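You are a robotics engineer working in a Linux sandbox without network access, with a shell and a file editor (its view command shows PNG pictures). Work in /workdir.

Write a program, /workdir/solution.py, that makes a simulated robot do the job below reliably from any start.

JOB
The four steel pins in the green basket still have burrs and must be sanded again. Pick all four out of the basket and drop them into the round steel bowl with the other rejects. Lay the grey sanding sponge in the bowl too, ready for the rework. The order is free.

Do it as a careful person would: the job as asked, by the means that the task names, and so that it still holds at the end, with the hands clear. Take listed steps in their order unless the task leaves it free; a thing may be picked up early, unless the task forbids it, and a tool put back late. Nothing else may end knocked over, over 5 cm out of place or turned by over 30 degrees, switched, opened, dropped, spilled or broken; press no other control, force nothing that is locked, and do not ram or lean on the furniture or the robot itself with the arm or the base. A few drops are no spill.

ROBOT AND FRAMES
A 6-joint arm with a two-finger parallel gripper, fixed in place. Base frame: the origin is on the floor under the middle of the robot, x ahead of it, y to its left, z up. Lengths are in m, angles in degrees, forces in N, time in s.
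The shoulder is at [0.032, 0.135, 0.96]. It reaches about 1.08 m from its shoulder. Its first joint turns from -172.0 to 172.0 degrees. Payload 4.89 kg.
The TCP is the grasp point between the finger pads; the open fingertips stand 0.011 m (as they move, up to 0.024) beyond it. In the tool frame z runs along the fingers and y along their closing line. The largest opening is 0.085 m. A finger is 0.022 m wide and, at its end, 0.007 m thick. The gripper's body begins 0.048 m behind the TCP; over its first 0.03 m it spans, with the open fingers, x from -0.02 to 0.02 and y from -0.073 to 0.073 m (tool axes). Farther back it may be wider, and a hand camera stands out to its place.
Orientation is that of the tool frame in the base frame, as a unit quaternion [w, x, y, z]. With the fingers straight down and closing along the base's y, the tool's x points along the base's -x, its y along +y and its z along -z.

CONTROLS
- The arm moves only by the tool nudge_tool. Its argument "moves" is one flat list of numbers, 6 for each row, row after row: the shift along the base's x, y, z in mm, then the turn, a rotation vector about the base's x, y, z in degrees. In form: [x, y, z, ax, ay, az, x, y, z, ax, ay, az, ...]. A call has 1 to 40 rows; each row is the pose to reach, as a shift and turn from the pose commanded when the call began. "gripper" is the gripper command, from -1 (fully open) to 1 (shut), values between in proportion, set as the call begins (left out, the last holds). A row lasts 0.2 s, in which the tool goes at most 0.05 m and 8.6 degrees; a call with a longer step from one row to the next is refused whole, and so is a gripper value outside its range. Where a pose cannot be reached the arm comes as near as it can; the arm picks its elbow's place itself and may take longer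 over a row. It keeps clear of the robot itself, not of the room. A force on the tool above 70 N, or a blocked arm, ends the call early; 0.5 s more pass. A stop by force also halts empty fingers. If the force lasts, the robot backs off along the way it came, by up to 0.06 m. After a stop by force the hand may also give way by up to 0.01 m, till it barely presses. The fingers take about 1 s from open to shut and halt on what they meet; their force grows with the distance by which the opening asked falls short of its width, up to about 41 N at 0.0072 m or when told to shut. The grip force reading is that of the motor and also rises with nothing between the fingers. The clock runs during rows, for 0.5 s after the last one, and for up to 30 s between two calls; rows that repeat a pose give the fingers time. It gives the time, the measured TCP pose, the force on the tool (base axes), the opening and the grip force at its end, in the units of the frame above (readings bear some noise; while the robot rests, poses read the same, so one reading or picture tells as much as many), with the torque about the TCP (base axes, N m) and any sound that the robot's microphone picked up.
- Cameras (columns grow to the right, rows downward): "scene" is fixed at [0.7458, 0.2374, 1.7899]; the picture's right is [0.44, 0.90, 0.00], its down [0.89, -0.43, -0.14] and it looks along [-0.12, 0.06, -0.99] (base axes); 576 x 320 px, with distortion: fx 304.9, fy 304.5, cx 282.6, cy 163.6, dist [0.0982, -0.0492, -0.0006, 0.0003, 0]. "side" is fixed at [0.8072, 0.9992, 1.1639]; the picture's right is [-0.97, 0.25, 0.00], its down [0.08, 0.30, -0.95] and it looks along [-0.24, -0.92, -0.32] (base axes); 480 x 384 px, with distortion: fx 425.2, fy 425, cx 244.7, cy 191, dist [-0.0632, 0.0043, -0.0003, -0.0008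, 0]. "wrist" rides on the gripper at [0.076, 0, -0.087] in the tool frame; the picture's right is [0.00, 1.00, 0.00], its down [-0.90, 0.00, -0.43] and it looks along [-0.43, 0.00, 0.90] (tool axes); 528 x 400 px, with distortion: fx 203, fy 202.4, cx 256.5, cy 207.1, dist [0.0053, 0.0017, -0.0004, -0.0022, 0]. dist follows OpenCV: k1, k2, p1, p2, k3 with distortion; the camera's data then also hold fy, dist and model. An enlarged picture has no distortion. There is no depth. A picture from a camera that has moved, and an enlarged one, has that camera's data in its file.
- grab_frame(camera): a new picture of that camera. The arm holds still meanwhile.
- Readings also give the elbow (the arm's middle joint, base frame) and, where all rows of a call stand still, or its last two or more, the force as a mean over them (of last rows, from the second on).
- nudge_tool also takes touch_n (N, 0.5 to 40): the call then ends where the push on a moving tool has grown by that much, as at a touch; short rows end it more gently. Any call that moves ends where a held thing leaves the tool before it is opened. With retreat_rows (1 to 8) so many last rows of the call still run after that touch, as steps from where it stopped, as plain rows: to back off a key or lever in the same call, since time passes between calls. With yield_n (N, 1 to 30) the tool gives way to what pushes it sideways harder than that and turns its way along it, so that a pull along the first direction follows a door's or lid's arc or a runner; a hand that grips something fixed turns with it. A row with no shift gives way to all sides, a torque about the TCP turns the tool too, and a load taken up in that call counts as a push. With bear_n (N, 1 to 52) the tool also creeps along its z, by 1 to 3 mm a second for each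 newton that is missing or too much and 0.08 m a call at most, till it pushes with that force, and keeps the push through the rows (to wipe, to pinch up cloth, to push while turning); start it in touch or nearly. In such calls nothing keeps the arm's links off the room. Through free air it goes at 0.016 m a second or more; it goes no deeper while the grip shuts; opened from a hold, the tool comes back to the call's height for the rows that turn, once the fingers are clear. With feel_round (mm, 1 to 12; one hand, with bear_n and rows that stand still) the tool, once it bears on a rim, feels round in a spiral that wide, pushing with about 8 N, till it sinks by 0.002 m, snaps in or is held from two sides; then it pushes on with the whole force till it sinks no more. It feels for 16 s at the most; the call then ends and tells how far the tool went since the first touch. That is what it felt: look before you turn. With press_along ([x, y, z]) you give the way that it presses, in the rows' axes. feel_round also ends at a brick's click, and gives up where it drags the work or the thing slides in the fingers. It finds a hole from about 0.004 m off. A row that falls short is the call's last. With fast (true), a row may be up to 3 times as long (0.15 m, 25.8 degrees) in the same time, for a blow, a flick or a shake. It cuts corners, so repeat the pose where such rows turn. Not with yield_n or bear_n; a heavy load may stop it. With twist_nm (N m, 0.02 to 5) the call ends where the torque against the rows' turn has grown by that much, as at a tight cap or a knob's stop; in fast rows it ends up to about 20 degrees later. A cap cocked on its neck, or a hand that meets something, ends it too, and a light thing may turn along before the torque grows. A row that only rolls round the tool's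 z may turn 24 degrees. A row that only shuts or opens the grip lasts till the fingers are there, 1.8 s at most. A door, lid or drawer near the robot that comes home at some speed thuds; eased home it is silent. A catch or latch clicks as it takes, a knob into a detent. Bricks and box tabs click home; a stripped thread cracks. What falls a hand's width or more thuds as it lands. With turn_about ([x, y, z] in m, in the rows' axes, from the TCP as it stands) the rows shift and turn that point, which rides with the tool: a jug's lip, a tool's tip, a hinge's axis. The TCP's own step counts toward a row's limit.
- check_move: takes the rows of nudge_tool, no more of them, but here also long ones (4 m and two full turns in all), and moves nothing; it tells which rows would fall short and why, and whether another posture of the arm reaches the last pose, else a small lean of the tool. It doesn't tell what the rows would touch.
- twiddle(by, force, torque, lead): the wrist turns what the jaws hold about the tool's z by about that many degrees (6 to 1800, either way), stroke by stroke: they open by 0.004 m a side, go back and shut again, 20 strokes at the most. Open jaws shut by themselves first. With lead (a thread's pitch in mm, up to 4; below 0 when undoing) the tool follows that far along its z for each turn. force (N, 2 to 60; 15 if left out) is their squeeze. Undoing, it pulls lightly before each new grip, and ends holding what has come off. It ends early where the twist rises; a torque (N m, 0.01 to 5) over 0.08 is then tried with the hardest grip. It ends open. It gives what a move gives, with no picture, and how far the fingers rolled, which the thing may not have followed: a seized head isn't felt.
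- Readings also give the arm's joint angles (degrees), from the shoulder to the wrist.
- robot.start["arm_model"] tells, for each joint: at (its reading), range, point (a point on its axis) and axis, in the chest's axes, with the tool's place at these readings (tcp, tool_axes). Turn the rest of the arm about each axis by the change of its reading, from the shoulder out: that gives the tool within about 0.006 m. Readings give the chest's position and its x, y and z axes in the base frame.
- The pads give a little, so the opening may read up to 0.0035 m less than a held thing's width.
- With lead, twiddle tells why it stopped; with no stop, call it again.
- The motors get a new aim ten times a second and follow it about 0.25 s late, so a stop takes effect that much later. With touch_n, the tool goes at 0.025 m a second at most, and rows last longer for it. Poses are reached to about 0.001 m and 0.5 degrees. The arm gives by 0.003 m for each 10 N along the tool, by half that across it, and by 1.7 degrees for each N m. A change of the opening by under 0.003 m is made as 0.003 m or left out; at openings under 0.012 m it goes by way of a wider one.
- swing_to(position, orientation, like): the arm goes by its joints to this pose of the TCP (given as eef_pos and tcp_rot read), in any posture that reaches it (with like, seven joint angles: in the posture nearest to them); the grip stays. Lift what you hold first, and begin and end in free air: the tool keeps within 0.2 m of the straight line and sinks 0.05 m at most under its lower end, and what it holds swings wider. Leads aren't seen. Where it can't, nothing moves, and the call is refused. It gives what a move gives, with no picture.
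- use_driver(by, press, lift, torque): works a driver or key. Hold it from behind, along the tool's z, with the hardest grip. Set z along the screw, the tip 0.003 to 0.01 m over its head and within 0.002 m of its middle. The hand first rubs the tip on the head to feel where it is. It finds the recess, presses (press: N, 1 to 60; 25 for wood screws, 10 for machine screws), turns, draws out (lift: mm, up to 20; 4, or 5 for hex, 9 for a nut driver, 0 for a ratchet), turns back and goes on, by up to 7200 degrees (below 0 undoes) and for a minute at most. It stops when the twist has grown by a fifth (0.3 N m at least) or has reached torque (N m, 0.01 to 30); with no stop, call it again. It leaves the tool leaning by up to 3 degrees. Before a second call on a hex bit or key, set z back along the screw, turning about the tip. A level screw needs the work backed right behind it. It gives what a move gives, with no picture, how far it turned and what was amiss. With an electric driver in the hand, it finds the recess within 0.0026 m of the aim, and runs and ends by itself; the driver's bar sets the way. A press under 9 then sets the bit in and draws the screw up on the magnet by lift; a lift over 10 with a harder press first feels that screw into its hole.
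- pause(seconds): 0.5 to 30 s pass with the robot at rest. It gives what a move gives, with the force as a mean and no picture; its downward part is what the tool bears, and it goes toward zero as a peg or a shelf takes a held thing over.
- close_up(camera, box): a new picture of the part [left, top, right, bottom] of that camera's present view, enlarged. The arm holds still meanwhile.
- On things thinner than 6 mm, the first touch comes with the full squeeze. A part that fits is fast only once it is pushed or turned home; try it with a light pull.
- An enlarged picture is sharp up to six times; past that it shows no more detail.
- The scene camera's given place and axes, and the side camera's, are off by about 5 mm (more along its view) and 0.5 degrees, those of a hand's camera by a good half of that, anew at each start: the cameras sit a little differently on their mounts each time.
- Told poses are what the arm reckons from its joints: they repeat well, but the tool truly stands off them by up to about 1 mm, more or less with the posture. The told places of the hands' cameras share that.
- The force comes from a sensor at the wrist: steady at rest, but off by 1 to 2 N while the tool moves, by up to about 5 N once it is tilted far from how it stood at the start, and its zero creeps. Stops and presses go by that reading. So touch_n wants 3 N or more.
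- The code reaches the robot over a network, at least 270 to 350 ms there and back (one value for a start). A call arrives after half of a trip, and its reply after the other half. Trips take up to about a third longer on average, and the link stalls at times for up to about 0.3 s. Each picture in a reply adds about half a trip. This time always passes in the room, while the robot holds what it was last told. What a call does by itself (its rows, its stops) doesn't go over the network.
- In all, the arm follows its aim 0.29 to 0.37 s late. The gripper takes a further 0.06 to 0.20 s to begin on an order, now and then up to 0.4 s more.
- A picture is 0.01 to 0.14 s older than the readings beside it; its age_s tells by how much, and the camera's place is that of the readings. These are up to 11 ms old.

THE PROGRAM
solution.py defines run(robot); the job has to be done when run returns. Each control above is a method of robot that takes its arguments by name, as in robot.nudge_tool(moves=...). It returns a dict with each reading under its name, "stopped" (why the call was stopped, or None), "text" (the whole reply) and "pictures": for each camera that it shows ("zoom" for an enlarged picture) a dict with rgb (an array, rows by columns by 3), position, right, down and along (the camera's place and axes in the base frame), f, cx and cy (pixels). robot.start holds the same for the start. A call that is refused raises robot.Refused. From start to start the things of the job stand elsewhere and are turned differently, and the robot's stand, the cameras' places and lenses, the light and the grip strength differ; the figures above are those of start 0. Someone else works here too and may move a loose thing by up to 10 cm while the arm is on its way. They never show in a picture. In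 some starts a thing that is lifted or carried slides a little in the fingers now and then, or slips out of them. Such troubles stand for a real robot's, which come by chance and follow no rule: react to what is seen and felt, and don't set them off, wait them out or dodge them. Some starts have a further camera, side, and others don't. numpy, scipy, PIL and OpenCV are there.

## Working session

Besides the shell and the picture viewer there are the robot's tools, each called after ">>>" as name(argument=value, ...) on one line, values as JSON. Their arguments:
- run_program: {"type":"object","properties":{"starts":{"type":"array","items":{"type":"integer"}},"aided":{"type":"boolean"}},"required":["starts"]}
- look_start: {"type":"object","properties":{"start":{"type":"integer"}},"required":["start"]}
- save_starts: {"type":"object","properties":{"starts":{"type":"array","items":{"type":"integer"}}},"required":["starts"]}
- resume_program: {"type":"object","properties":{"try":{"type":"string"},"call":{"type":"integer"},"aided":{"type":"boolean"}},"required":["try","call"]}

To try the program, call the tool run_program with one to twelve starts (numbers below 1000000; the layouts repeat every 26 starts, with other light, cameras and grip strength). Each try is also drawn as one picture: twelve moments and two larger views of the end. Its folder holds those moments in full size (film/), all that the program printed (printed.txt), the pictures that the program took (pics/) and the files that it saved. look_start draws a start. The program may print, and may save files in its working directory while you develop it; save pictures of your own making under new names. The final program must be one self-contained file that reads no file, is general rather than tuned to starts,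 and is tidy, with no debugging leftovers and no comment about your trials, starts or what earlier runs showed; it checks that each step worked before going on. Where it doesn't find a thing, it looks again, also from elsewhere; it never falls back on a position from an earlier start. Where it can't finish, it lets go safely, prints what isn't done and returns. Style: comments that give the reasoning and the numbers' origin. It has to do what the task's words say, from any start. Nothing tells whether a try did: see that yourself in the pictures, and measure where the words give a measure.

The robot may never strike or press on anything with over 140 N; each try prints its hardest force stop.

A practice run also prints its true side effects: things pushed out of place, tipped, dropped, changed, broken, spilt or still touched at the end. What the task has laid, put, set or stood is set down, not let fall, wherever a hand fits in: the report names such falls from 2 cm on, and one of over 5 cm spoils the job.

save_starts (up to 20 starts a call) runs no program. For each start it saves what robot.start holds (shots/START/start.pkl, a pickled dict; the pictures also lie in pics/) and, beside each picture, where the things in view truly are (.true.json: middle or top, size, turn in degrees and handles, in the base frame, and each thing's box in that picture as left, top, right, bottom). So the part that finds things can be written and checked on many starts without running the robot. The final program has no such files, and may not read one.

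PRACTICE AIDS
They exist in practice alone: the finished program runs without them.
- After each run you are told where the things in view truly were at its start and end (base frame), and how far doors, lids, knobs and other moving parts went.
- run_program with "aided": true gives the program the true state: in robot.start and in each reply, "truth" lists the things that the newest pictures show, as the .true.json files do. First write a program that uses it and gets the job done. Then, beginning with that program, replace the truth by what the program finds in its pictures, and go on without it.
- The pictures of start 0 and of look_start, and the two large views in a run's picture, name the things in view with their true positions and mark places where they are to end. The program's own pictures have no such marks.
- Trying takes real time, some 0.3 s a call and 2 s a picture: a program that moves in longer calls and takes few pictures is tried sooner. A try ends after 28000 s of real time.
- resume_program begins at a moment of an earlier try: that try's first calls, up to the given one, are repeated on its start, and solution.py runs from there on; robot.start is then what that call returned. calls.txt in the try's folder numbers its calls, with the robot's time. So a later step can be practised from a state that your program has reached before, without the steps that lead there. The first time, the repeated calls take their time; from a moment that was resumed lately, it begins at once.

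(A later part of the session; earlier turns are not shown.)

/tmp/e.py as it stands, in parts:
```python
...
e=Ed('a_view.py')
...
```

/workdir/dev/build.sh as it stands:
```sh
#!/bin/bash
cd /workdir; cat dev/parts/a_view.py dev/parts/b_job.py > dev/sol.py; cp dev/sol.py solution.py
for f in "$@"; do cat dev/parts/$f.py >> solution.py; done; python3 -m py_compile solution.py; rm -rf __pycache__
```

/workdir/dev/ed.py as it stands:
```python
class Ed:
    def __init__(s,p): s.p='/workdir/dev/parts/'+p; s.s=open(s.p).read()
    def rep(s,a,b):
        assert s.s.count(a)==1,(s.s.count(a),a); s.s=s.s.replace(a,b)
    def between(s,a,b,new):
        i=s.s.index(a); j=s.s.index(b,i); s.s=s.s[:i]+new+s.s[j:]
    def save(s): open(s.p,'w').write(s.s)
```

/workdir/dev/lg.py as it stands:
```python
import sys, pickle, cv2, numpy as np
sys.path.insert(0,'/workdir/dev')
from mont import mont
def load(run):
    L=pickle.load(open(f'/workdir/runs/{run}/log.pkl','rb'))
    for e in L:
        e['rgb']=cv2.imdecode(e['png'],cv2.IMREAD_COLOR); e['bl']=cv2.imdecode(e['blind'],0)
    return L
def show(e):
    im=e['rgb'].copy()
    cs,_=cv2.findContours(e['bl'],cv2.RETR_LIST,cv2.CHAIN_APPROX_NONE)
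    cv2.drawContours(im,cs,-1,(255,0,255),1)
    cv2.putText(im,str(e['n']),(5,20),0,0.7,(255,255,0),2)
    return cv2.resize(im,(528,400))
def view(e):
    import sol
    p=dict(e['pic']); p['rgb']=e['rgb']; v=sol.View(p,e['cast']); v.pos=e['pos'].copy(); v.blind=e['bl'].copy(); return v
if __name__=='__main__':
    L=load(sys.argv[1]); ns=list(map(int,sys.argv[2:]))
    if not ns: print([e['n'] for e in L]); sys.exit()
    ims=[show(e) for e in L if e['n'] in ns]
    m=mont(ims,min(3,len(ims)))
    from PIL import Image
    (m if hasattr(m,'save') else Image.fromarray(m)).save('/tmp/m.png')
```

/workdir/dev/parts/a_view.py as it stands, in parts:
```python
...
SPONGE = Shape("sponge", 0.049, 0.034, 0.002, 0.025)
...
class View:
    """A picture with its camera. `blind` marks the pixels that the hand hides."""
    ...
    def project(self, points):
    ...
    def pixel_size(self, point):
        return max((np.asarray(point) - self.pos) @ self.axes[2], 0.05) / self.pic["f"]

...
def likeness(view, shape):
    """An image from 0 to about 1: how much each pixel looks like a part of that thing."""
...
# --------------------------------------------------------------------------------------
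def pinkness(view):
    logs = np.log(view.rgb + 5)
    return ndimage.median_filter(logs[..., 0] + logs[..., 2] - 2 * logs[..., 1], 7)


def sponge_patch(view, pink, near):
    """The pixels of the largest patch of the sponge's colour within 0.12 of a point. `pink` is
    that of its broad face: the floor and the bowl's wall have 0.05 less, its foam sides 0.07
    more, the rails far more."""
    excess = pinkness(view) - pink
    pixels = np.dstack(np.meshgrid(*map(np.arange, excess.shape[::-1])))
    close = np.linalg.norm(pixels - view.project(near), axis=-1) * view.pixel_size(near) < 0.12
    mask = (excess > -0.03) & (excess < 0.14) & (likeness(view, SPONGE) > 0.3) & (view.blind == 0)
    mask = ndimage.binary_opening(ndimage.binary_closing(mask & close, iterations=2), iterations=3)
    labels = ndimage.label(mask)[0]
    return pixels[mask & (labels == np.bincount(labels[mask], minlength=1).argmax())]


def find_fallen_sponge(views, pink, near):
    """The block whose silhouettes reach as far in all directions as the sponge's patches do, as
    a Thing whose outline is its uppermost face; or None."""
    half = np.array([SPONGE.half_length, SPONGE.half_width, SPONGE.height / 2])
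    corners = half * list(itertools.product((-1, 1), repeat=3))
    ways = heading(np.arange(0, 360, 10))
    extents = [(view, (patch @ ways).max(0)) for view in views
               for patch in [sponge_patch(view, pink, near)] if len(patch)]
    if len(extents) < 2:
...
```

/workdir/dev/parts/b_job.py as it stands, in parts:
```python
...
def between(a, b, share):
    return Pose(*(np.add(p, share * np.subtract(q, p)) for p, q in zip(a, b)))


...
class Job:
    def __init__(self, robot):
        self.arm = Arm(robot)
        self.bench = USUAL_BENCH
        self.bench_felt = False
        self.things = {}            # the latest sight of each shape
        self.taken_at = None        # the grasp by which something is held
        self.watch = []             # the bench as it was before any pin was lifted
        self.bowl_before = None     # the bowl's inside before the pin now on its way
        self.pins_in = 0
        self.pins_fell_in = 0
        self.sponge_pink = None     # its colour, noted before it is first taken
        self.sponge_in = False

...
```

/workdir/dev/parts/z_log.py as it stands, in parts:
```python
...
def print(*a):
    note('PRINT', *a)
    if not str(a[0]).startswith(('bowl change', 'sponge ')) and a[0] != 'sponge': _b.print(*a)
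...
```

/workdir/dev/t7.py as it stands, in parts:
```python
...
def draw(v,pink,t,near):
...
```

>>> run_program(starts=[9,10,12,13,14,15], aided=true)

```text
start 9: the program ran to its end; ended at 300 s after 204 calls; force stops 0; side effects: none; picture: runs/017_start9/film.png
truly, at the start (base frame, m): finished pin middle [0.674, 0.519, 0.787], turned 53.0 degrees; steel bowl middle [0.725, 0.244, 0.809], turned -45.0 degrees; finished pin middle [0.674, 0.551, 0.787], turned -104.0 degrees; finished pin middle [0.633, 0.576, 0.787], turned 30.0 degrees; finished pin middle [0.648, 0.602, 0.787], turned -47.0 degrees; sanding sponge middle [0.903, 0.094, 0.793]; rejected pin middle [0.713, 0.236, 0.788], turned -37.0 degrees
truly, at the end (base frame, m): finished pin middle [0.674, 0.519, 0.787], turned 53.0 degrees; steel bowl middle [0.725, 0.244, 0.809], turned -45.0 degrees; finished pin middle [0.734, 0.26, 0.791], turned -146.0 degrees; finished pin middle [0.633, 0.576, 0.787], turned 30.0 degrees; finished pin middle [0.648, 0.602, 0.787], turned -47.0 degrees; sanding sponge middle [0.721, 0.252, 0.818]; rough pin middle [0.806, 0.277, 0.784], turned -111.0 degrees; rough pin middle [0.843, 0.22, 0.784], turned 107.0 degrees; rough pin middle [0.859, 0.213, 0.788], turned -108.0 degrees; rough pin middle [0.858, 0.276, 0.784], turned 81.0 degrees; rough pin middle [0.865, 0.249, 0.784], turned 36.0 degrees; rough pin middle [0.874, 0.261, 0.793], turned 75.0 degrees; green basket middle [0.655, 0.564, 0.817], turned -50.0 degrees; rough pin middle [0.87, 0.229, 0.784], turned 13.0 degrees; rough pin middle [0.868, 0.206, 0.784], turned -101.0 degrees; rough pin middle [0.882, 0.234, 0.795], turned -120.0 degrees
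truly, parts that move: on-off key slides from 0 (shut) to 2 (open) mm: -0 at the start, -0 to -0 on the way, -0 at the end
INJECTED: one_pin(),slip('sponge',1,0.82)
sponge: injected
done: the pins and the sponge are in the bowl

start 10: the program ran to its end; ended at 546 s after 345 calls; force stops 0; side effects: sanding sponge on the floor; picture: runs/017_start10/film.png
truly, at the start (base frame, m): finished pin middle [0.674, 0.448, 0.787], turned 53.0 degrees; steel bowl middle [0.725, 0.173, 0.809], turned -45.0 degrees; finished pin middle [0.674, 0.48, 0.787], turned -104.0 degrees; finished pin middle [0.633, 0.506, 0.787], turned 30.0 degrees; finished pin middle [0.648, 0.531, 0.787], turned -47.0 degrees; sanding sponge middle [0.903, 0.023, 0.793]; on-off key middle [0.297, 0.606, 0.817], slid to -0.0 (shut 0.0, open 0.002); tare key middle [0.267, 0.627, 0.817], slid to -0.0 (shut 0.0, open 0.002); parts scale middle [0.286, 0.692, 0.802], turned -35.0 degrees; green basket middle [0.655, 0.493, 0.817], turned -51.0 degrees
truly, at the end (base frame, m): finished pin middle [0.674, 0.448, 0.787], turned 53.0 degrees; steel bowl middle [0.723, 0.175, 0.809], turned -43.0 degrees; finished pin middle [0.708, 0.175, 0.791], turned -160.0 degrees; finished pin middle [0.633, 0.506, 0.787], turned 30.0 degrees; finished pin middle [0.648, 0.531, 0.787], turned -47.0 degrees; sanding sponge middle [0.303, 0.095, 0.013]; rejected pin middle [0.704, 0.151, 0.788], turned -18.0 degrees; rejected pin middle [0.725, 0.174, 0.788], turned 142.0 degrees; rejected pin middle [0.734, 0.185, 0.788], turned -50.0 degrees
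truly, parts that move: on-off key slides from 0 (shut) to 2 (open) mm: -0 at the start, -0 to -0 on the way, -0 at the end; tare key slides from 0 (shut) to 2 (open) mm: -0 at the start, -0 to -0 on the way, -0 at the end; fan button slides from 0 (shut) to 2 (open) mm: -0 at the start, -0 to -0 on the way, -0 at the end
INJECTED: one_pin(),slip('sponge',1,0.58)
sponge: injected
sponge: the sponge wasn't found
sponge: the sponge wasn't found
sponge: the sponge wasn't found
sponge: the sponge wasn't found
sponge: the sponge wasn't found
not done: the sponge isn't in the bowl

start 12: the program ran to its end; ended at 530 s after 366 calls; force stops 0; side effects: none; picture: runs/017_start12/film.png
truly, at the start (base frame, m): finished pin middle [0.639, 0.483, 0.787], turned 53.0 degrees; steel bowl middle [0.689, 0.209, 0.809], turned -45.0 degrees; finished pin middle [0.639, 0.515, 0.787], turned -104.0 degrees; finished pin middle [0.598, 0.541, 0.787], turned 30.0 degrees; finished pin middle [0.612, 0.566, 0.787], turned -47.0 degrees; sanding sponge middle [0.868, 0.059, 0.793]
truly, at the end (base frame, m): finished pin middle [0.639, 0.483, 0.787], turned 53.0 degrees; steel bowl middle [0.694, 0.187, 0.809], turned -30.0 degrees; finished pin middle [0.716, 0.156, 0.788], turned -143.0 degrees; finished pin middle [0.598, 0.541, 0.787], turned 30.0 degrees; finished pin middle [0.612, 0.566, 0.787], turned -47.0 degrees; sanding sponge middle [0.784, 0.135, 0.797]; rejected pin middle [0.688, 0.149, 0.788], turned -17.0 degrees; rejected pin middle [0.688, 0.159, 0.788], turned 156.0 degrees; rejected pin middle [0.701, 0.166, 0.788], turned -15.0 degrees; rough pin middle [0.771, 0.241, 0.784], turned -111.0 degrees; rough pin middle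 [0.81, 0.186, 0.784], turned 110.0 degrees; rough pin middle [0.826, 0.177, 0.788], turned -113.0 degrees; rough pin middle [0.833, 0.17, 0.784], turned -101.0 degrees; rough pin middle [0.834, 0.193, 0.784], turned 13.0 degrees; rough pin middle [0.847, 0.198, 0.795], turned -120.0 degrees; rough pin middle [0.83, 0.214, 0.784], turned 36.0 degrees
truly, parts that move: on-off key slides from 0 (shut) to 2 (open) mm: -0 at the start, -0 to -0 on the way, -0 at the end; tare key slides from 0 (shut) to 2 (open) mm: -0 at the start, -0 to -0 on the way, -0 at the end
INJECTED: one_pin(),slip('sponge',1,0.52)
sponge: injected
sponge: the bowl isn't where it was seen
sponge: the sponge wasn't found
sponge: the sponge wasn't found
sponge: the sponge wasn't found
sponge: the sponge wasn't found
sponge: the sponge wasn't found
not done: the sponge isn't in the bowl

start 13: the program ran to its end; ended at 312 s after 251 calls; force stops 0; side effects: none; picture: runs/017_start13/film.png
truly, at the start (base frame, m): finished pin middle [0.71, 0.554, 0.787], turned 53.0 degrees; steel bowl middle [0.76, 0.279, 0.809], turned -45.0 degrees; finished pin middle [0.71, 0.586, 0.787], turned -104.0 degrees; finished pin middle [0.668, 0.612, 0.787], turned 30.0 degrees; finished pin middle [0.683, 0.637, 0.787], turned -47.0 degrees; sanding sponge middle [0.938, 0.129, 0.793]; green basket middle [0.691, 0.599, 0.817], turned -51.0 degrees; rejected pin middle [0.748, 0.271, 0.788], turned -37.0 degrees
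truly, at the end (base frame, m): finished pin middle [0.71, 0.554, 0.787], turned 53.0 degrees; steel bowl middle [0.76, 0.279, 0.809], turned -45.0 degrees; finished pin middle [0.759, 0.279, 0.795], turned -160.0 degrees; finished pin middle [0.668, 0.612, 0.787], turned 30.0 degrees; finished pin middle [0.683, 0.637, 0.787], turned -47.0 degrees; sanding sponge middle [0.877, 0.228, 0.802]; green basket middle [0.691, 0.599, 0.817], turned -50.0 degrees; rejected pin middle [0.748, 0.271, 0.788], turned -37.0 degrees; rejected pin middle [0.761, 0.278, 0.788], turned 140.0 degrees; rejected pin middle [0.77, 0.289, 0.788], turned -51.0 degrees; on-off key middle [0.332, 0.712, 0.817], slid to -0.0 (shut 0.0, open 0.002)
truly, parts that move: on-off key slides from 0 (shut) to 2 (open) mm: -0 at the start, -0 to -0 on the way, -0 at the end
INJECTED: one_pin(),slip('sponge',1,0.63)
sponge: injected
sponge: a place is out of the arm's reach
sponge: a place is out of the arm's reach
sponge: a place is out of the arm's reach
sponge: a place is out of the arm's reach
sponge: a place is out of the arm's reach
sponge: a place is out of the arm's reach
not done: the sponge isn't in the bowl

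start 14: the program ran to its end; ended at 260 s after 166 calls; force stops 0; side effects: none; picture: runs/017_start14/film.png
truly, at the start (base frame, m): finished pin middle [0.674, 0.519, 0.787], turned 53.0 degrees; steel bowl middle [0.725, 0.244, 0.809], turned -45.0 degrees; finished pin middle [0.674, 0.55, 0.787], turned -104.0 degrees; finished pin middle [0.633, 0.576, 0.787], turned 30.0 degrees; finished pin middle [0.648, 0.601, 0.787], turned -47.0 degrees; sanding sponge middle [0.903, 0.094, 0.793]; on-off key middle [0.297, 0.677, 0.817], slid to -0.0 (shut 0.0, open 0.002); tare key middle [0.267, 0.698, 0.817], slid to -0.0 (shut 0.0, open 0.002); green basket middle [0.655, 0.564, 0.817], turned -51.0 degrees; parts scale middle [0.286, 0.763, 0.802], turned -35.0 degrees
truly, at the end (base frame, m): finished pin middle [0.674, 0.519, 0.787], turned 53.0 degrees; steel bowl middle [0.725, 0.244, 0.809], turned -45.0 degrees; finished pin middle [0.695, 0.265, 0.788], turned -128.0 degrees; finished pin middle [0.633, 0.576, 0.787], turned 30.0 degrees; finished pin middle [0.648, 0.601, 0.787], turned -47.0 degrees; sanding sponge middle [0.733, 0.226, 0.823]; rejected pin middle [0.727, 0.243, 0.788], turned 140.0 degrees; rejected pin middle [0.736, 0.254, 0.788], turned -52.0 degrees; rough pin middle [0.806, 0.276, 0.784], turned -111.0 degrees; green basket middle [0.655, 0.564, 0.817], turned -50.0 degrees; rough pin middle [0.843, 0.22, 0.784], turned 107.0 degrees; rough pin middle [0.859, 0.276, 0.784], turned 81.0 degrees; rough pin middle [0.859, 0.212, 0.788], turned -108.0 degrees; rough pin middle [0.865, 0.249, 0.784], turned 36.0 degrees; rough pin middle [0.874, 0.261, 0.793], turned 75.0 degrees; rough pin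 middle [0.865, 0.327, 0.784], turned -2.0 degrees
truly, parts that move: on-off key slides from 0 (shut) to 2 (open) mm: -0 at the start, -0 to -0 on the way, -0 at the end; tare key slides from 0 (shut) to 2 (open) mm: -0 at the start, -0 to -0 on the way, -0 at the end
INJECTED: one_pin(),slip('sponge',1,0.76)
sponge: injected
sponge: the sponge wasn't found
done: the pins and the sponge are in the bowl

start 15: the program ran to its end; ended at 133 s after 83 calls; force stops 0; side effects: none; picture: runs/017_start15/film.png
truly, at the start (base frame, m): finished pin middle [0.674, 0.448, 0.787], turned 53.0 degrees; steel bowl middle [0.725, 0.173, 0.809], turned -45.0 degrees; finished pin middle [0.674, 0.48, 0.787], turned -104.0 degrees; finished pin middle [0.633, 0.506, 0.787], turned 30.0 degrees; finished pin middle [0.648, 0.531, 0.787], turned -47.0 degrees; sanding sponge middle [0.903, 0.023, 0.793]; green basket middle [0.655, 0.493, 0.817], turned -51.0 degrees; on-off key middle [0.297, 0.606, 0.817], slid to -0.0 (shut 0.0, open 0.002)
truly, at the end (base frame, m): finished pin middle [0.674, 0.448, 0.787], turned 53.0 degrees; steel bowl middle [0.725, 0.173, 0.809], turned -45.0 degrees; finished pin middle [0.711, 0.188, 0.788], turned 163.0 degrees; finished pin middle [0.633, 0.506, 0.787], turned 30.0 degrees; finished pin middle [0.648, 0.531, 0.787], turned -47.0 degrees; sanding sponge middle [0.73, 0.171, 0.817]; rough pin middle [0.806, 0.206, 0.784], turned -111.0 degrees; rough pin middle [0.843, 0.149, 0.784], turned 107.0 degrees; green basket middle [0.655, 0.493, 0.817], turned -51.0 degrees; rough pin middle [0.859, 0.205, 0.784], turned 81.0 degrees; rough pin middle [0.859, 0.141, 0.788], turned -108.0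 degrees; rough pin middle [0.865, 0.178, 0.784], turned 36.0 degrees; rough pin middle [0.874, 0.19, 0.793], turned 75.0 degrees; rough pin middle [0.865, 0.256, 0.784], turned -2.0 degrees; rough pin middle [0.87, 0.158, 0.784], turned 13.0 degrees; rough pin middle [0.871, 0.211, 0.784], turned -115.0 degrees
truly, parts that move: on-off key slides from 0 (shut) to 2 (open) mm: -0 at the start, -0 to -0 on the way, -0 at the end
INJECTED: one_pin(),slip('sponge',1,0.9)
sponge: injected
done: the pins and the sponge are in the bowl
```

```bash
cd /workdir && for s in 9 10 12 13 14; do echo "== $s"; sed -n '/INJ drop/,$p' runs/017_start$s/notes.txt | grep -E "INJ|PRINT|fallen|best_grasp \(|touch_n|gripper|lies_in|still_there|find \('sponge', \(" | sed -E 's/np.float64//g; s/array//g; s/([0-9]\.[0-9]{4})[0-9]+/\1/g' | cut -c1-190 | head -16; ls runs/017_start$s/*.pkl | xargs -n1 basename | tr '\n' ' '; done
cat > dev/t8.py <<'E'
import sys,time,glob,pickle,re; sys.path.insert(0,'/workdir/dev')
from t7 import *
rows=[]
for a in sys.argv[1:]:
    run,k=(a.split(':')+['0'])[:2]
    f=sorted(glob.glob(f'/workdir/runs/{run}/fallen*.pkl'),key=lambda s:int(re.findall(r'(\d+)\.pkl',s)[0]))[int(k)]
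    ds,pink,near=pickle.load(open(f,'rb')); vs=[]
    for d in ds:
        v=View.__new__(View); v.__dict__.update(d); vs.append(v)
    t0=time.time(); t=find_fallen_sponge(vs,pink,near)
    print(a,t and (t.shape.height,t.xy,round(t.z,3),round(t.yaw),np.round(t.lean),round(t.support,2)),round(time.time()-t0,1))
    rows.append(np.hstack([cv2.resize(draw(v,pink,t,near),(400,303)) for v in vs]))
Image.fromarray(np.vstack(rows)).save('/tmp/m.png')
E
python3 dev/t8.py 017_start9 017_start10 017_start12 017_start14
```

```text
== 9
INJ drop at [0.7567 0.2174 0.8984]
63 100.9 1 {'gripper': -1} [0.7568, 0.2173, 0.8984] [0.0, -0.7, 0.4] 0.0851 0.0  []
64 102.7 1 {'gripper': -0.2235} [0.7568, 0.2172, 0.8984] [0.0, -0.6, 0.6] 0.0524 0.0  []
PRINT sponge: injected
66 106.7 1 {'gripper': -1.0} [0.7568, 0.2172, 0.8984] [0.0, -0.5, 0.5] 0.0851 0.0  []
   find_fallen_sponge ((0.068), ([0.7401, 0.2047]), -161, (0.8466), (0.99), ([41., 11.]))
   sponge_lies_in_bowl (False, (([0.7401, 0.2047]), (-161.1871), (0.8465), (0.9907), ((40.7162), (10.5835))))
   best_grasp ((-0.0026), 0.0016, ([0.7396, 0.2059, 0.8503]), 19, ([29.0351,  7.5472]), (0.035))
87 128.2 1 {'gripper': 0.1764} [0.7467, 0.1784, 0.8991] [1.0, -0.3, -1.6] 0.0355 0.1  []
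88 132.1 15 {'touch_n': 5} [0.7397, 0.2056, 0.8503] [1.1, -0.1, -1.6] 0.0355 0.1  []
89 133.7 1 {'gripper': 0.5529} [0.7397, 0.2056, 0.8505] [1.1, -0.5, -1.3] 0.0192 3.9  []
   still_there True
94 143.3 6 {'touch_n': 5} [0.7168, 0.2665, 0.8864] [-2.1, 0.3, 0.7] 0.0192 4.6  []
95 148.8 24 {'touch_n': 3} [0.7171, 0.2667, 0.8501] [-2.0, 0.6, 2.7] 0.0192 4.5 stopped in row 23: the force on the tool changed by as much as was ask []
96 150.1 1 {'gripper': 0.1764} [0.7172, 0.2667, 0.8489] [-2.0, 0.7, 0.8] 0.0352 0.0  []
   find_fallen_sponge ((0.068), ([0.7348, 0.2812]), 165, (0.8442), (0.87), ([-36.,   9.]))
fallen30.pkl fallen40.pkl fallen50.pkl fallen60.pkl fallen70.pkl log.pkl == 10
INJ drop at [0.7991 0.1106 0.8981]
63 111.5 1 {'gripper': -1} [0.7991, 0.1106, 0.8981] [0.2, -0.9, -0.6] 0.0851 0.0  []
64 113.2 1 {'gripper': -0.2235} [0.7992, 0.1106, 0.8981] [0.2, -0.9, -0.6] 0.0524 0.0  []
PRINT sponge: injected
66 117.3 1 {'gripper': -1.0} [0.7991, 0.1106, 0.8981] [0.3, -0.9, -0.5] 0.0851 0.0  []
   find_fallen_sponge ((0.068), ([0.8049, 0.1145]), -96, (0.8417), (0.84), ([ -5., -23.]))
   sponge_lies_in_bowl (False, (([0.8049, 0.1145]), (-95.6902), (0.8416), (0.8425), ((-4.7979), (-23.1732))))
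   best_grasp (-0.0006, 0.0036, ([0.8047, 0.0945, 0.8455]), 84, ([ -4.7979, -23.1733]), (0.035))
87 143.1 1 {'gripper': 0.1764} [0.7816, 0.0988, 0.8992] [0.6, -1.0, -1.2] 0.0347 0.1  []
88 147.2 15 {'touch_n': 5} [0.8045, 0.0947, 0.8459] [0.2, 0.2, -0.9] 0.0347 0.0  []
89 148.9 1 {'gripper': 0.5529} [0.8043, 0.0948, 0.8459] [-0.1, 0.3, -1.0] 0.0204 4.4  []
   still_there True
94 159.1 5 {'touch_n': 5} [0.7041, 0.1547, 0.8892] [1.4, -0.9, -1.7] 0.0204 3.8  []
95 165.0 24 {'touch_n': 3} [0.704, 0.1558, 0.8493] [1.1, -0.5, -1.4] 0.0204 4.1  []
96 166.9 1 {'gripper': 0.1764} [0.7038, 0.1556, 0.8488] [1.0, -0.2, -2.0] 0.0356 0.0  []
   find_fallen_sponge None
fallen101.pkl fallen30.pkl fallen40.pkl fallen56.pkl fallen71.pkl fallen86.pkl log.pkl == 12
INJ drop at [0.7761 0.1364 0.8985]
63 101.5 1 {'gripper': -1} [0.7762, 0.1363, 0.8984] [0.6, -0.5, -1.0] 0.0851 0.1  []
64 103.2 1 {'gripper': -0.2235} [0.7762, 0.1363, 0.8984] [0.8, -0.7, -1.0] 0.0519 0.0  []
PRINT sponge: injected
66 107.3 1 {'gripper': -1.0} [0.7762, 0.1363, 0.8984] [0.6, -0.7, -1.1] 0.0851 0.0  []
   find ('sponge', (([0.7733, 0.1448]), 67, (0.8092), (0.82)))
   sponge_lies_in_bowl (False, (([0.7735, 0.1449]), (66.2818), (0.8107), (0.8166), (0.0, 0.0)))
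   best_grasp ((-0.0119), 0.0, ([0.7735, 0.1449, 0.8127]), 66, ([0., 0.]), 0.085)
   still_there True
76 122.1 21 {'touch_n': 5} [0.7734, 0.1449, 0.8125] [-0.8, 0.1, 1.0] 0.0851 0.5  []
77 123.8 1 {'gripper': -0.2159} [0.7735, 0.145, 0.8155] [-0.7, 0.9, 5.8] 0.0548 7.4  []
   still_there False
   still_there False
   still_there False
   still_there False
PRINT sponge: the bowl isn't where it was seen
fallen112.pkl fallen48.pkl fallen64.pkl fallen80.pkl fallen96.pkl log.pkl == 13
INJ drop at [0.8263 0.2232 0.8974]
67 102.4 1 {'gripper': -1} [0.8263, 0.2234, 0.8977] [-0.2, -0.4, -0.2] 0.0853 0.1  []
68 104.2 1 {'gripper': -0.2235} [0.8263, 0.2234, 0.8977] [-0.1, -0.4, -0.2] 0.0525 0.2  []
PRINT sponge: injected
70 108.2 1 {'gripper': -1.0} [0.8263, 0.2234, 0.8977] [-0.4, -0.3, 0.1] 0.0853 0.0  []
   find_fallen_sponge None
   find ('sponge', (([1.2321, 0.194 ]), 74, (0.8098), (0.83)))
PRINT sponge: a place is out of the arm's reach
   find_fallen_sponge None
   find ('sponge', (([1.2518, 0.1605]), 75, (0.7967), (0.83)))
PRINT sponge: a place is out of the arm's reach
   find_fallen_sponge None
   find ('sponge', (([1.2403, 0.18  ]), 75, (0.8043), (0.88)))
PRINT sponge: a place is out of the arm's reach
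   find_fallen_sponge None
   find ('sponge', (([1.2349, 0.1891]), 74, (0.808), (0.85)))
fallen30.pkl fallen39.pkl fallen48.pkl fallen57.pkl fallen66.pkl fallen75.pkl log.pkl == 14
INJ drop at [0.7678 0.2082 0.8979]
63 108.6 1 {'gripper': -1} [0.7679, 0.208, 0.8979] [0.4, -1.0, -0.1] 0.0851 0.0  []
64 110.5 1 {'gripper': -0.2235} [0.7679, 0.208, 0.898] [0.2, -1.0, 0.0] 0.0524 0.4  []
PRINT sponge: injected
66 114.7 1 {'gripper': -1.0} [0.7679, 0.208, 0.898] [0.1, -0.8, -0.3] 0.0851 0.0  []
   find_fallen_sponge None
PRINT sponge: the sponge wasn't found
   find_fallen_sponge ((0.068), ([0.7649, 0.2411]), 63, (0.8609), (0.78), ([-21.,  26.]))
   sponge_lies_in_bowl (False, (([0.7649, 0.2411]), (63.1253), (0.8608), (0.7777), ((-21.0360), (25.8802))))
   best_grasp (0.0018, 0.0012, ([0.7655, 0.2417, 0.8627]), 63, ([-17.1188,  17.5572]), (0.042))
139 214.5 1 {'gripper': 0.0117} [0.7774, 0.2528, 0.8978] [1.1, 1.6, -0.7] 0.0421 0.0  []
140 217.8 11 {'touch_n': 5} [0.7657, 0.2421, 0.8634] [1.2, 1.4, -0.4] 0.0421 0.0  []
141 219.6 1 {'gripper': 0.5529} [0.7657, 0.2422, 0.8635] [0.8, 1.4, -0.1] 0.02 4.3  []
   still_there True
146 229.6 6 {'touch_n': 5} [0.7059, 0.2536, 0.8872] [-1.4, -0.3, 0.5] 0.02 4.9  []
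147 235.2 23 {'touch_n': 3} [0.7062, 0.2542, 0.8485] [-1.3, 0.2, 2.7] 0.02 3.8  []
fallen30.pkl fallen45.pkl fallen55.pkl log.pkl 017_start9 (np.float64(0.068), array([0.74 , 0.205]), np.float64(0.847), -161, array([41., 11.]), np.float64(0.99)) 0.8
017_start10 (np.float64(0.068), array([0.805, 0.114]), np.float64(0.842), -96, array([ -5., -23.]), np.float64(0.84)) 0.8
017_start12 None 0.9
017_start14 None 0.8
```

View /tmp/m.png

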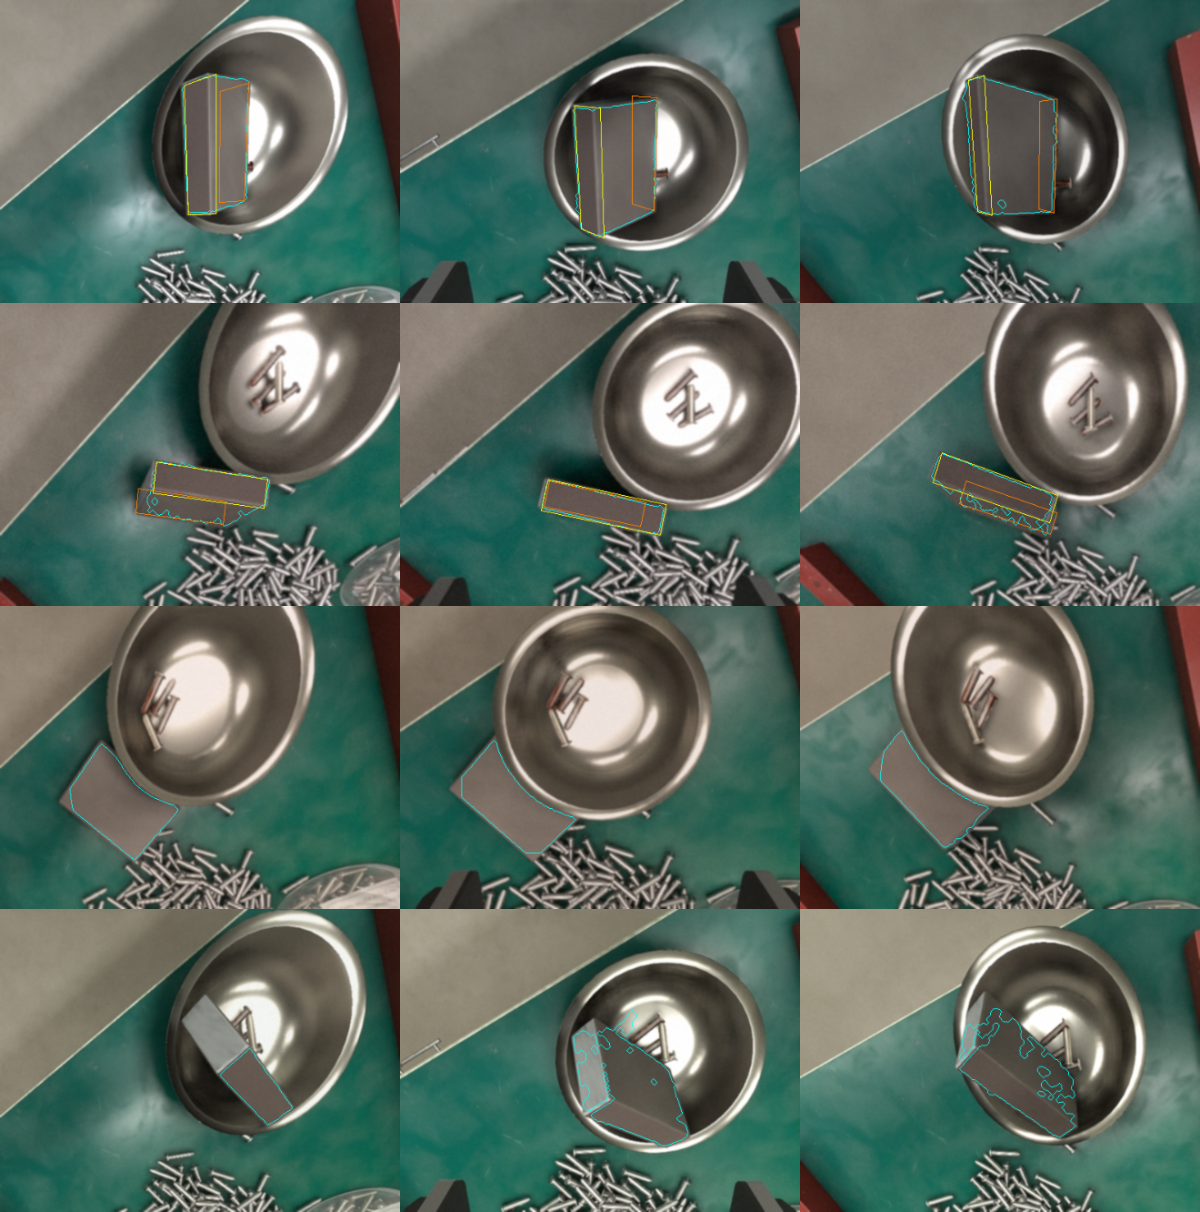

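```bash
cd /workdir && python3 dev/t8.py 017_start13 017_start10:1 017_start9:1 017_start9:4; sed -n '/^96 166.9/,+8p' runs/017_start10/notes.txt | cut -c1-150
```

```text
017_start13 None 1.0
017_start10:1 None 0.9
017_start9:1 (np.float64(0.068), array([0.735, 0.281]), np.float64(0.844), 165, array([-36.,   9.]), np.float64(0.87)) 0.9
017_start9:4 (np.float64(0.025), array([0.729, 0.254]), np.float64(0.821), -158, array([-0., 29.]), np.float64(0.78)) 1.0
96 166.9 1 {'gripper': 0.17647058823529405} [0.7038, 0.1556, 0.8488] [1.0, -0.2, -2.0] 0.0356 0.0  []
98 169.6 6 {} [0.6697, 0.1592, 0.8986] [1.2, -1.2, -1.9] 0.0356 0.0  []
99 174.0 17 {} [0.7602, 0.1678, 0.924] [-0.3, -0.3, -0.7] 0.0356 0.0  []
   find ('sponge', None)
102 177.7 7 {} [0.7724, 0.0727, 1.0186] [-0.7, -0.7, -0.3] 0.0356 0.0  []
106 181.5 6 {} [0.6646, 0.1468, 1.0192] [-0.2, -0.6, -0.3] 0.0356 0.1  []
110 185.4 6 {} [0.7315, 0.2609, 1.0182] [-0.4, -1.1, -0.6] 0.0356 0.0  []
   find_fallen_sponge None
114 190.4 7 {} [0.7601, 0.1675, 0.9246] [-0.2, 0.1, -0.1] 0.0356 0.0  []
```

View /tmp/m.png

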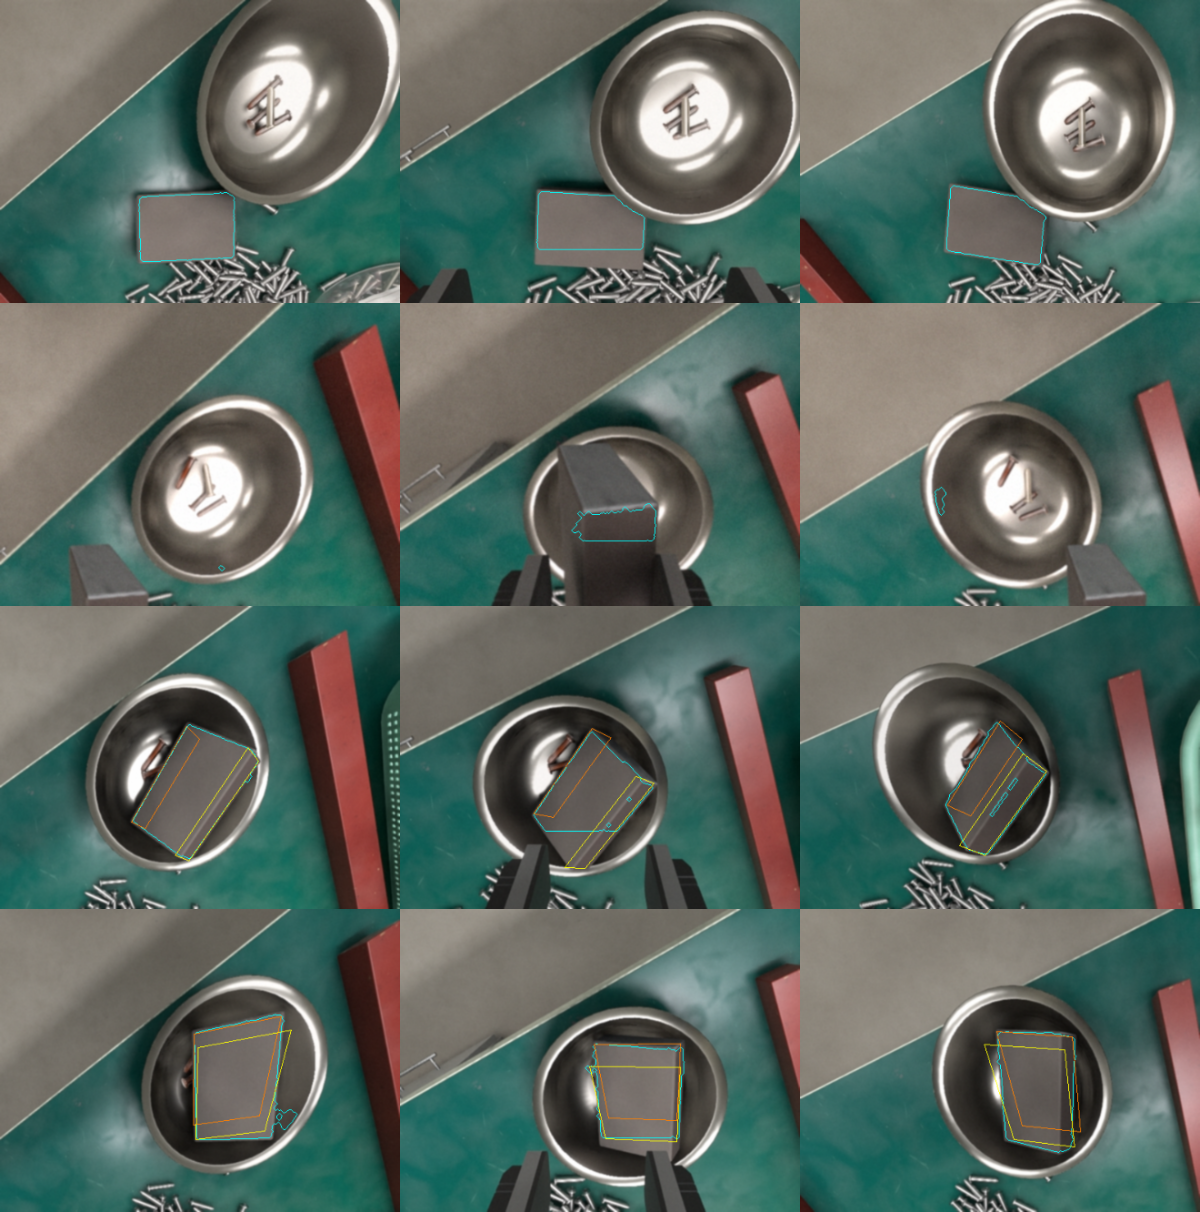

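```bash
cd /workdir && cat > dev/t9.py <<'E'
import sys,time,glob,pickle,re; sys.path.insert(0,'/workdir/dev')
from t7 import *
rows=[]
for a in sys.argv[1:]:
    run,k=(a.split(':')+['0'])[:2]
    f=sorted(glob.glob(f'/workdir/runs/{run}/fallen*.pkl'),key=lambda s:int(re.findall(r'(\d+)\.pkl',s)[0]))[int(k)]
    ds,pink,near=pickle.load(open(f,'rb')); row=[]
    L=load(run); e=[e for e in L if e['opening']>.08][0]
    def tint(rgb):
        l=np.log(rgb+5); return ndimage.median_filter(l[...,2]-l[...,1],7)
    ref=np.median(tint(view(e).rgb)[165:215,240:275]); print(ref)
    for d in ds:
        row.append(cv2.resize(cv2.applyColorMap(np.clip(128+(tint(d['rgb'])-ref)/0.15*128,0,255).astype(np.uint8),cv2.COLORMAP_JET)[...,::-1],(360,272)))
    rows.append(np.hstack(row))
Image.fromarray(np.vstack(rows)).save('/tmp/m.png')
E
python3 dev/t9.py 017_start9 017_start10 017_start13 017_start14
```

```text
-0.025839806
-0.044799328
-0.044106483
-0.09692097
```

View /tmp/m.png

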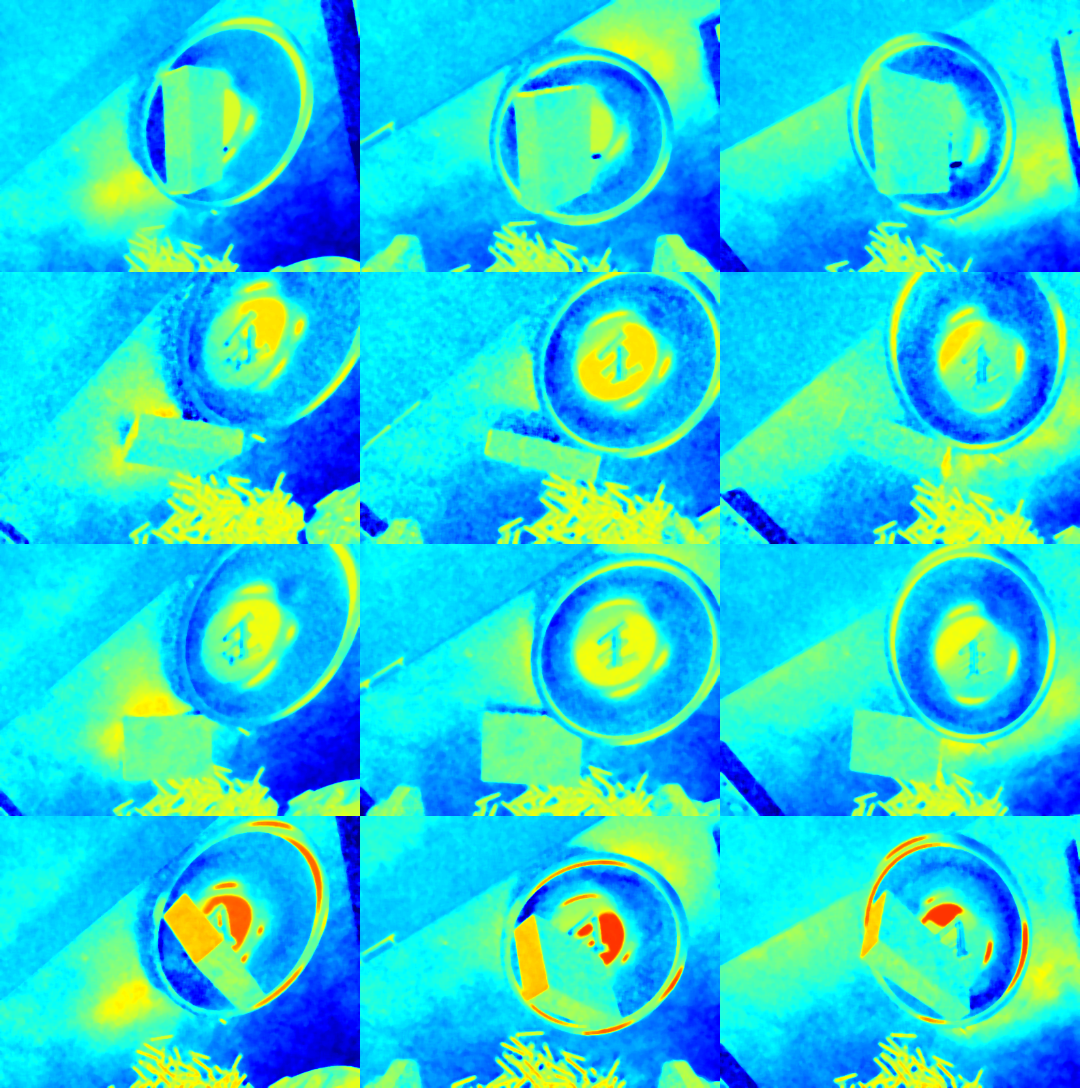

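```bash
cd /workdir/dev && cat > /tmp/e.py <<'E'
import sys; sys.path.insert(0,'/workdir/dev')
from ed import Ed
e=Ed('a_view.py')
e.between("def pinkness(","def find_fallen_sponge(",'''def blueness(view):
    return ndimage.median_filter(np.log((view.rgb[..., 2] + 5) / (view.rgb[..., 1] + 5)), 7)


def sponge_patch(view, blue, near):
    """The pixels of the largest patch like the sponge within 0.15 of a point. `blue` is its own
    blueness; the floor and the bowl's wall are as plain and grey, but have at least 0.05 less."""
    pixels = np.dstack(np.meshgrid(*map(np.arange, view.blind.shape[::-1])))
    close = np.linalg.norm(pixels - view.project(near), axis=-1) * view.pixel_size(near) < 0.15
    mask = close & (blueness(view) > blue - 0.03) & (likeness(view, SPONGE) > 0.3) & (view.blind == 0)
    mask = ndimage.binary_opening(ndimage.binary_closing(mask, iterations=2), iterations=4)
    labels = ndimage.label(mask)[0]
    return pixels[mask & (labels == np.bincount(labels[mask], minlength=1).argmax())]


''')
e.s=e.s.replace("views, pink, near","views, blue, near").replace("view, pink, near","view, blue, near")
e.save()
e=Ed('b_job.py')
e.s=e.s.replace("sponge_pink","sponge_blue").replace("pinkness(","blueness(")
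e.save()
s=open('/workdir/dev/t8.py').read().replace("    t0=time.time();","    if run<'018': e=[e for e in load(run) if e['opening']>.08][0]; pink=np.median(blueness(view(e))[165:215,240:275])\n    t0=time.time();")
open('/workdir/dev/t8.py','w').write(s)
E
python3 /tmp/e.py && ./build.sh && cd .. && python3 dev/t8.py 017_start10 017_start14 017_start14:1 017_start9:4 017_start12
```

```text
017_start10 (np.float64(0.068), array([0.805, 0.113]), np.float64(0.843), 84, array([ -2., -24.]), np.float64(0.93)) 0.9
017_start14 None 1.0
017_start14:1 (np.float64(0.068), array([0.766, 0.242]), np.float64(0.862), -118, array([-20.,  32.]), np.float64(0.78)) 1.0
017_start9:4 (np.float64(0.025), array([0.729, 0.254]), np.float64(0.82), -158, array([-0., 28.]), np.float64(0.81)) 0.9
017_start12 (np.float64(0.025), array([0.795, 0.132]), np.float64(0.81), 60, array([13., 28.]), np.float64(0.8)) 1.0
```

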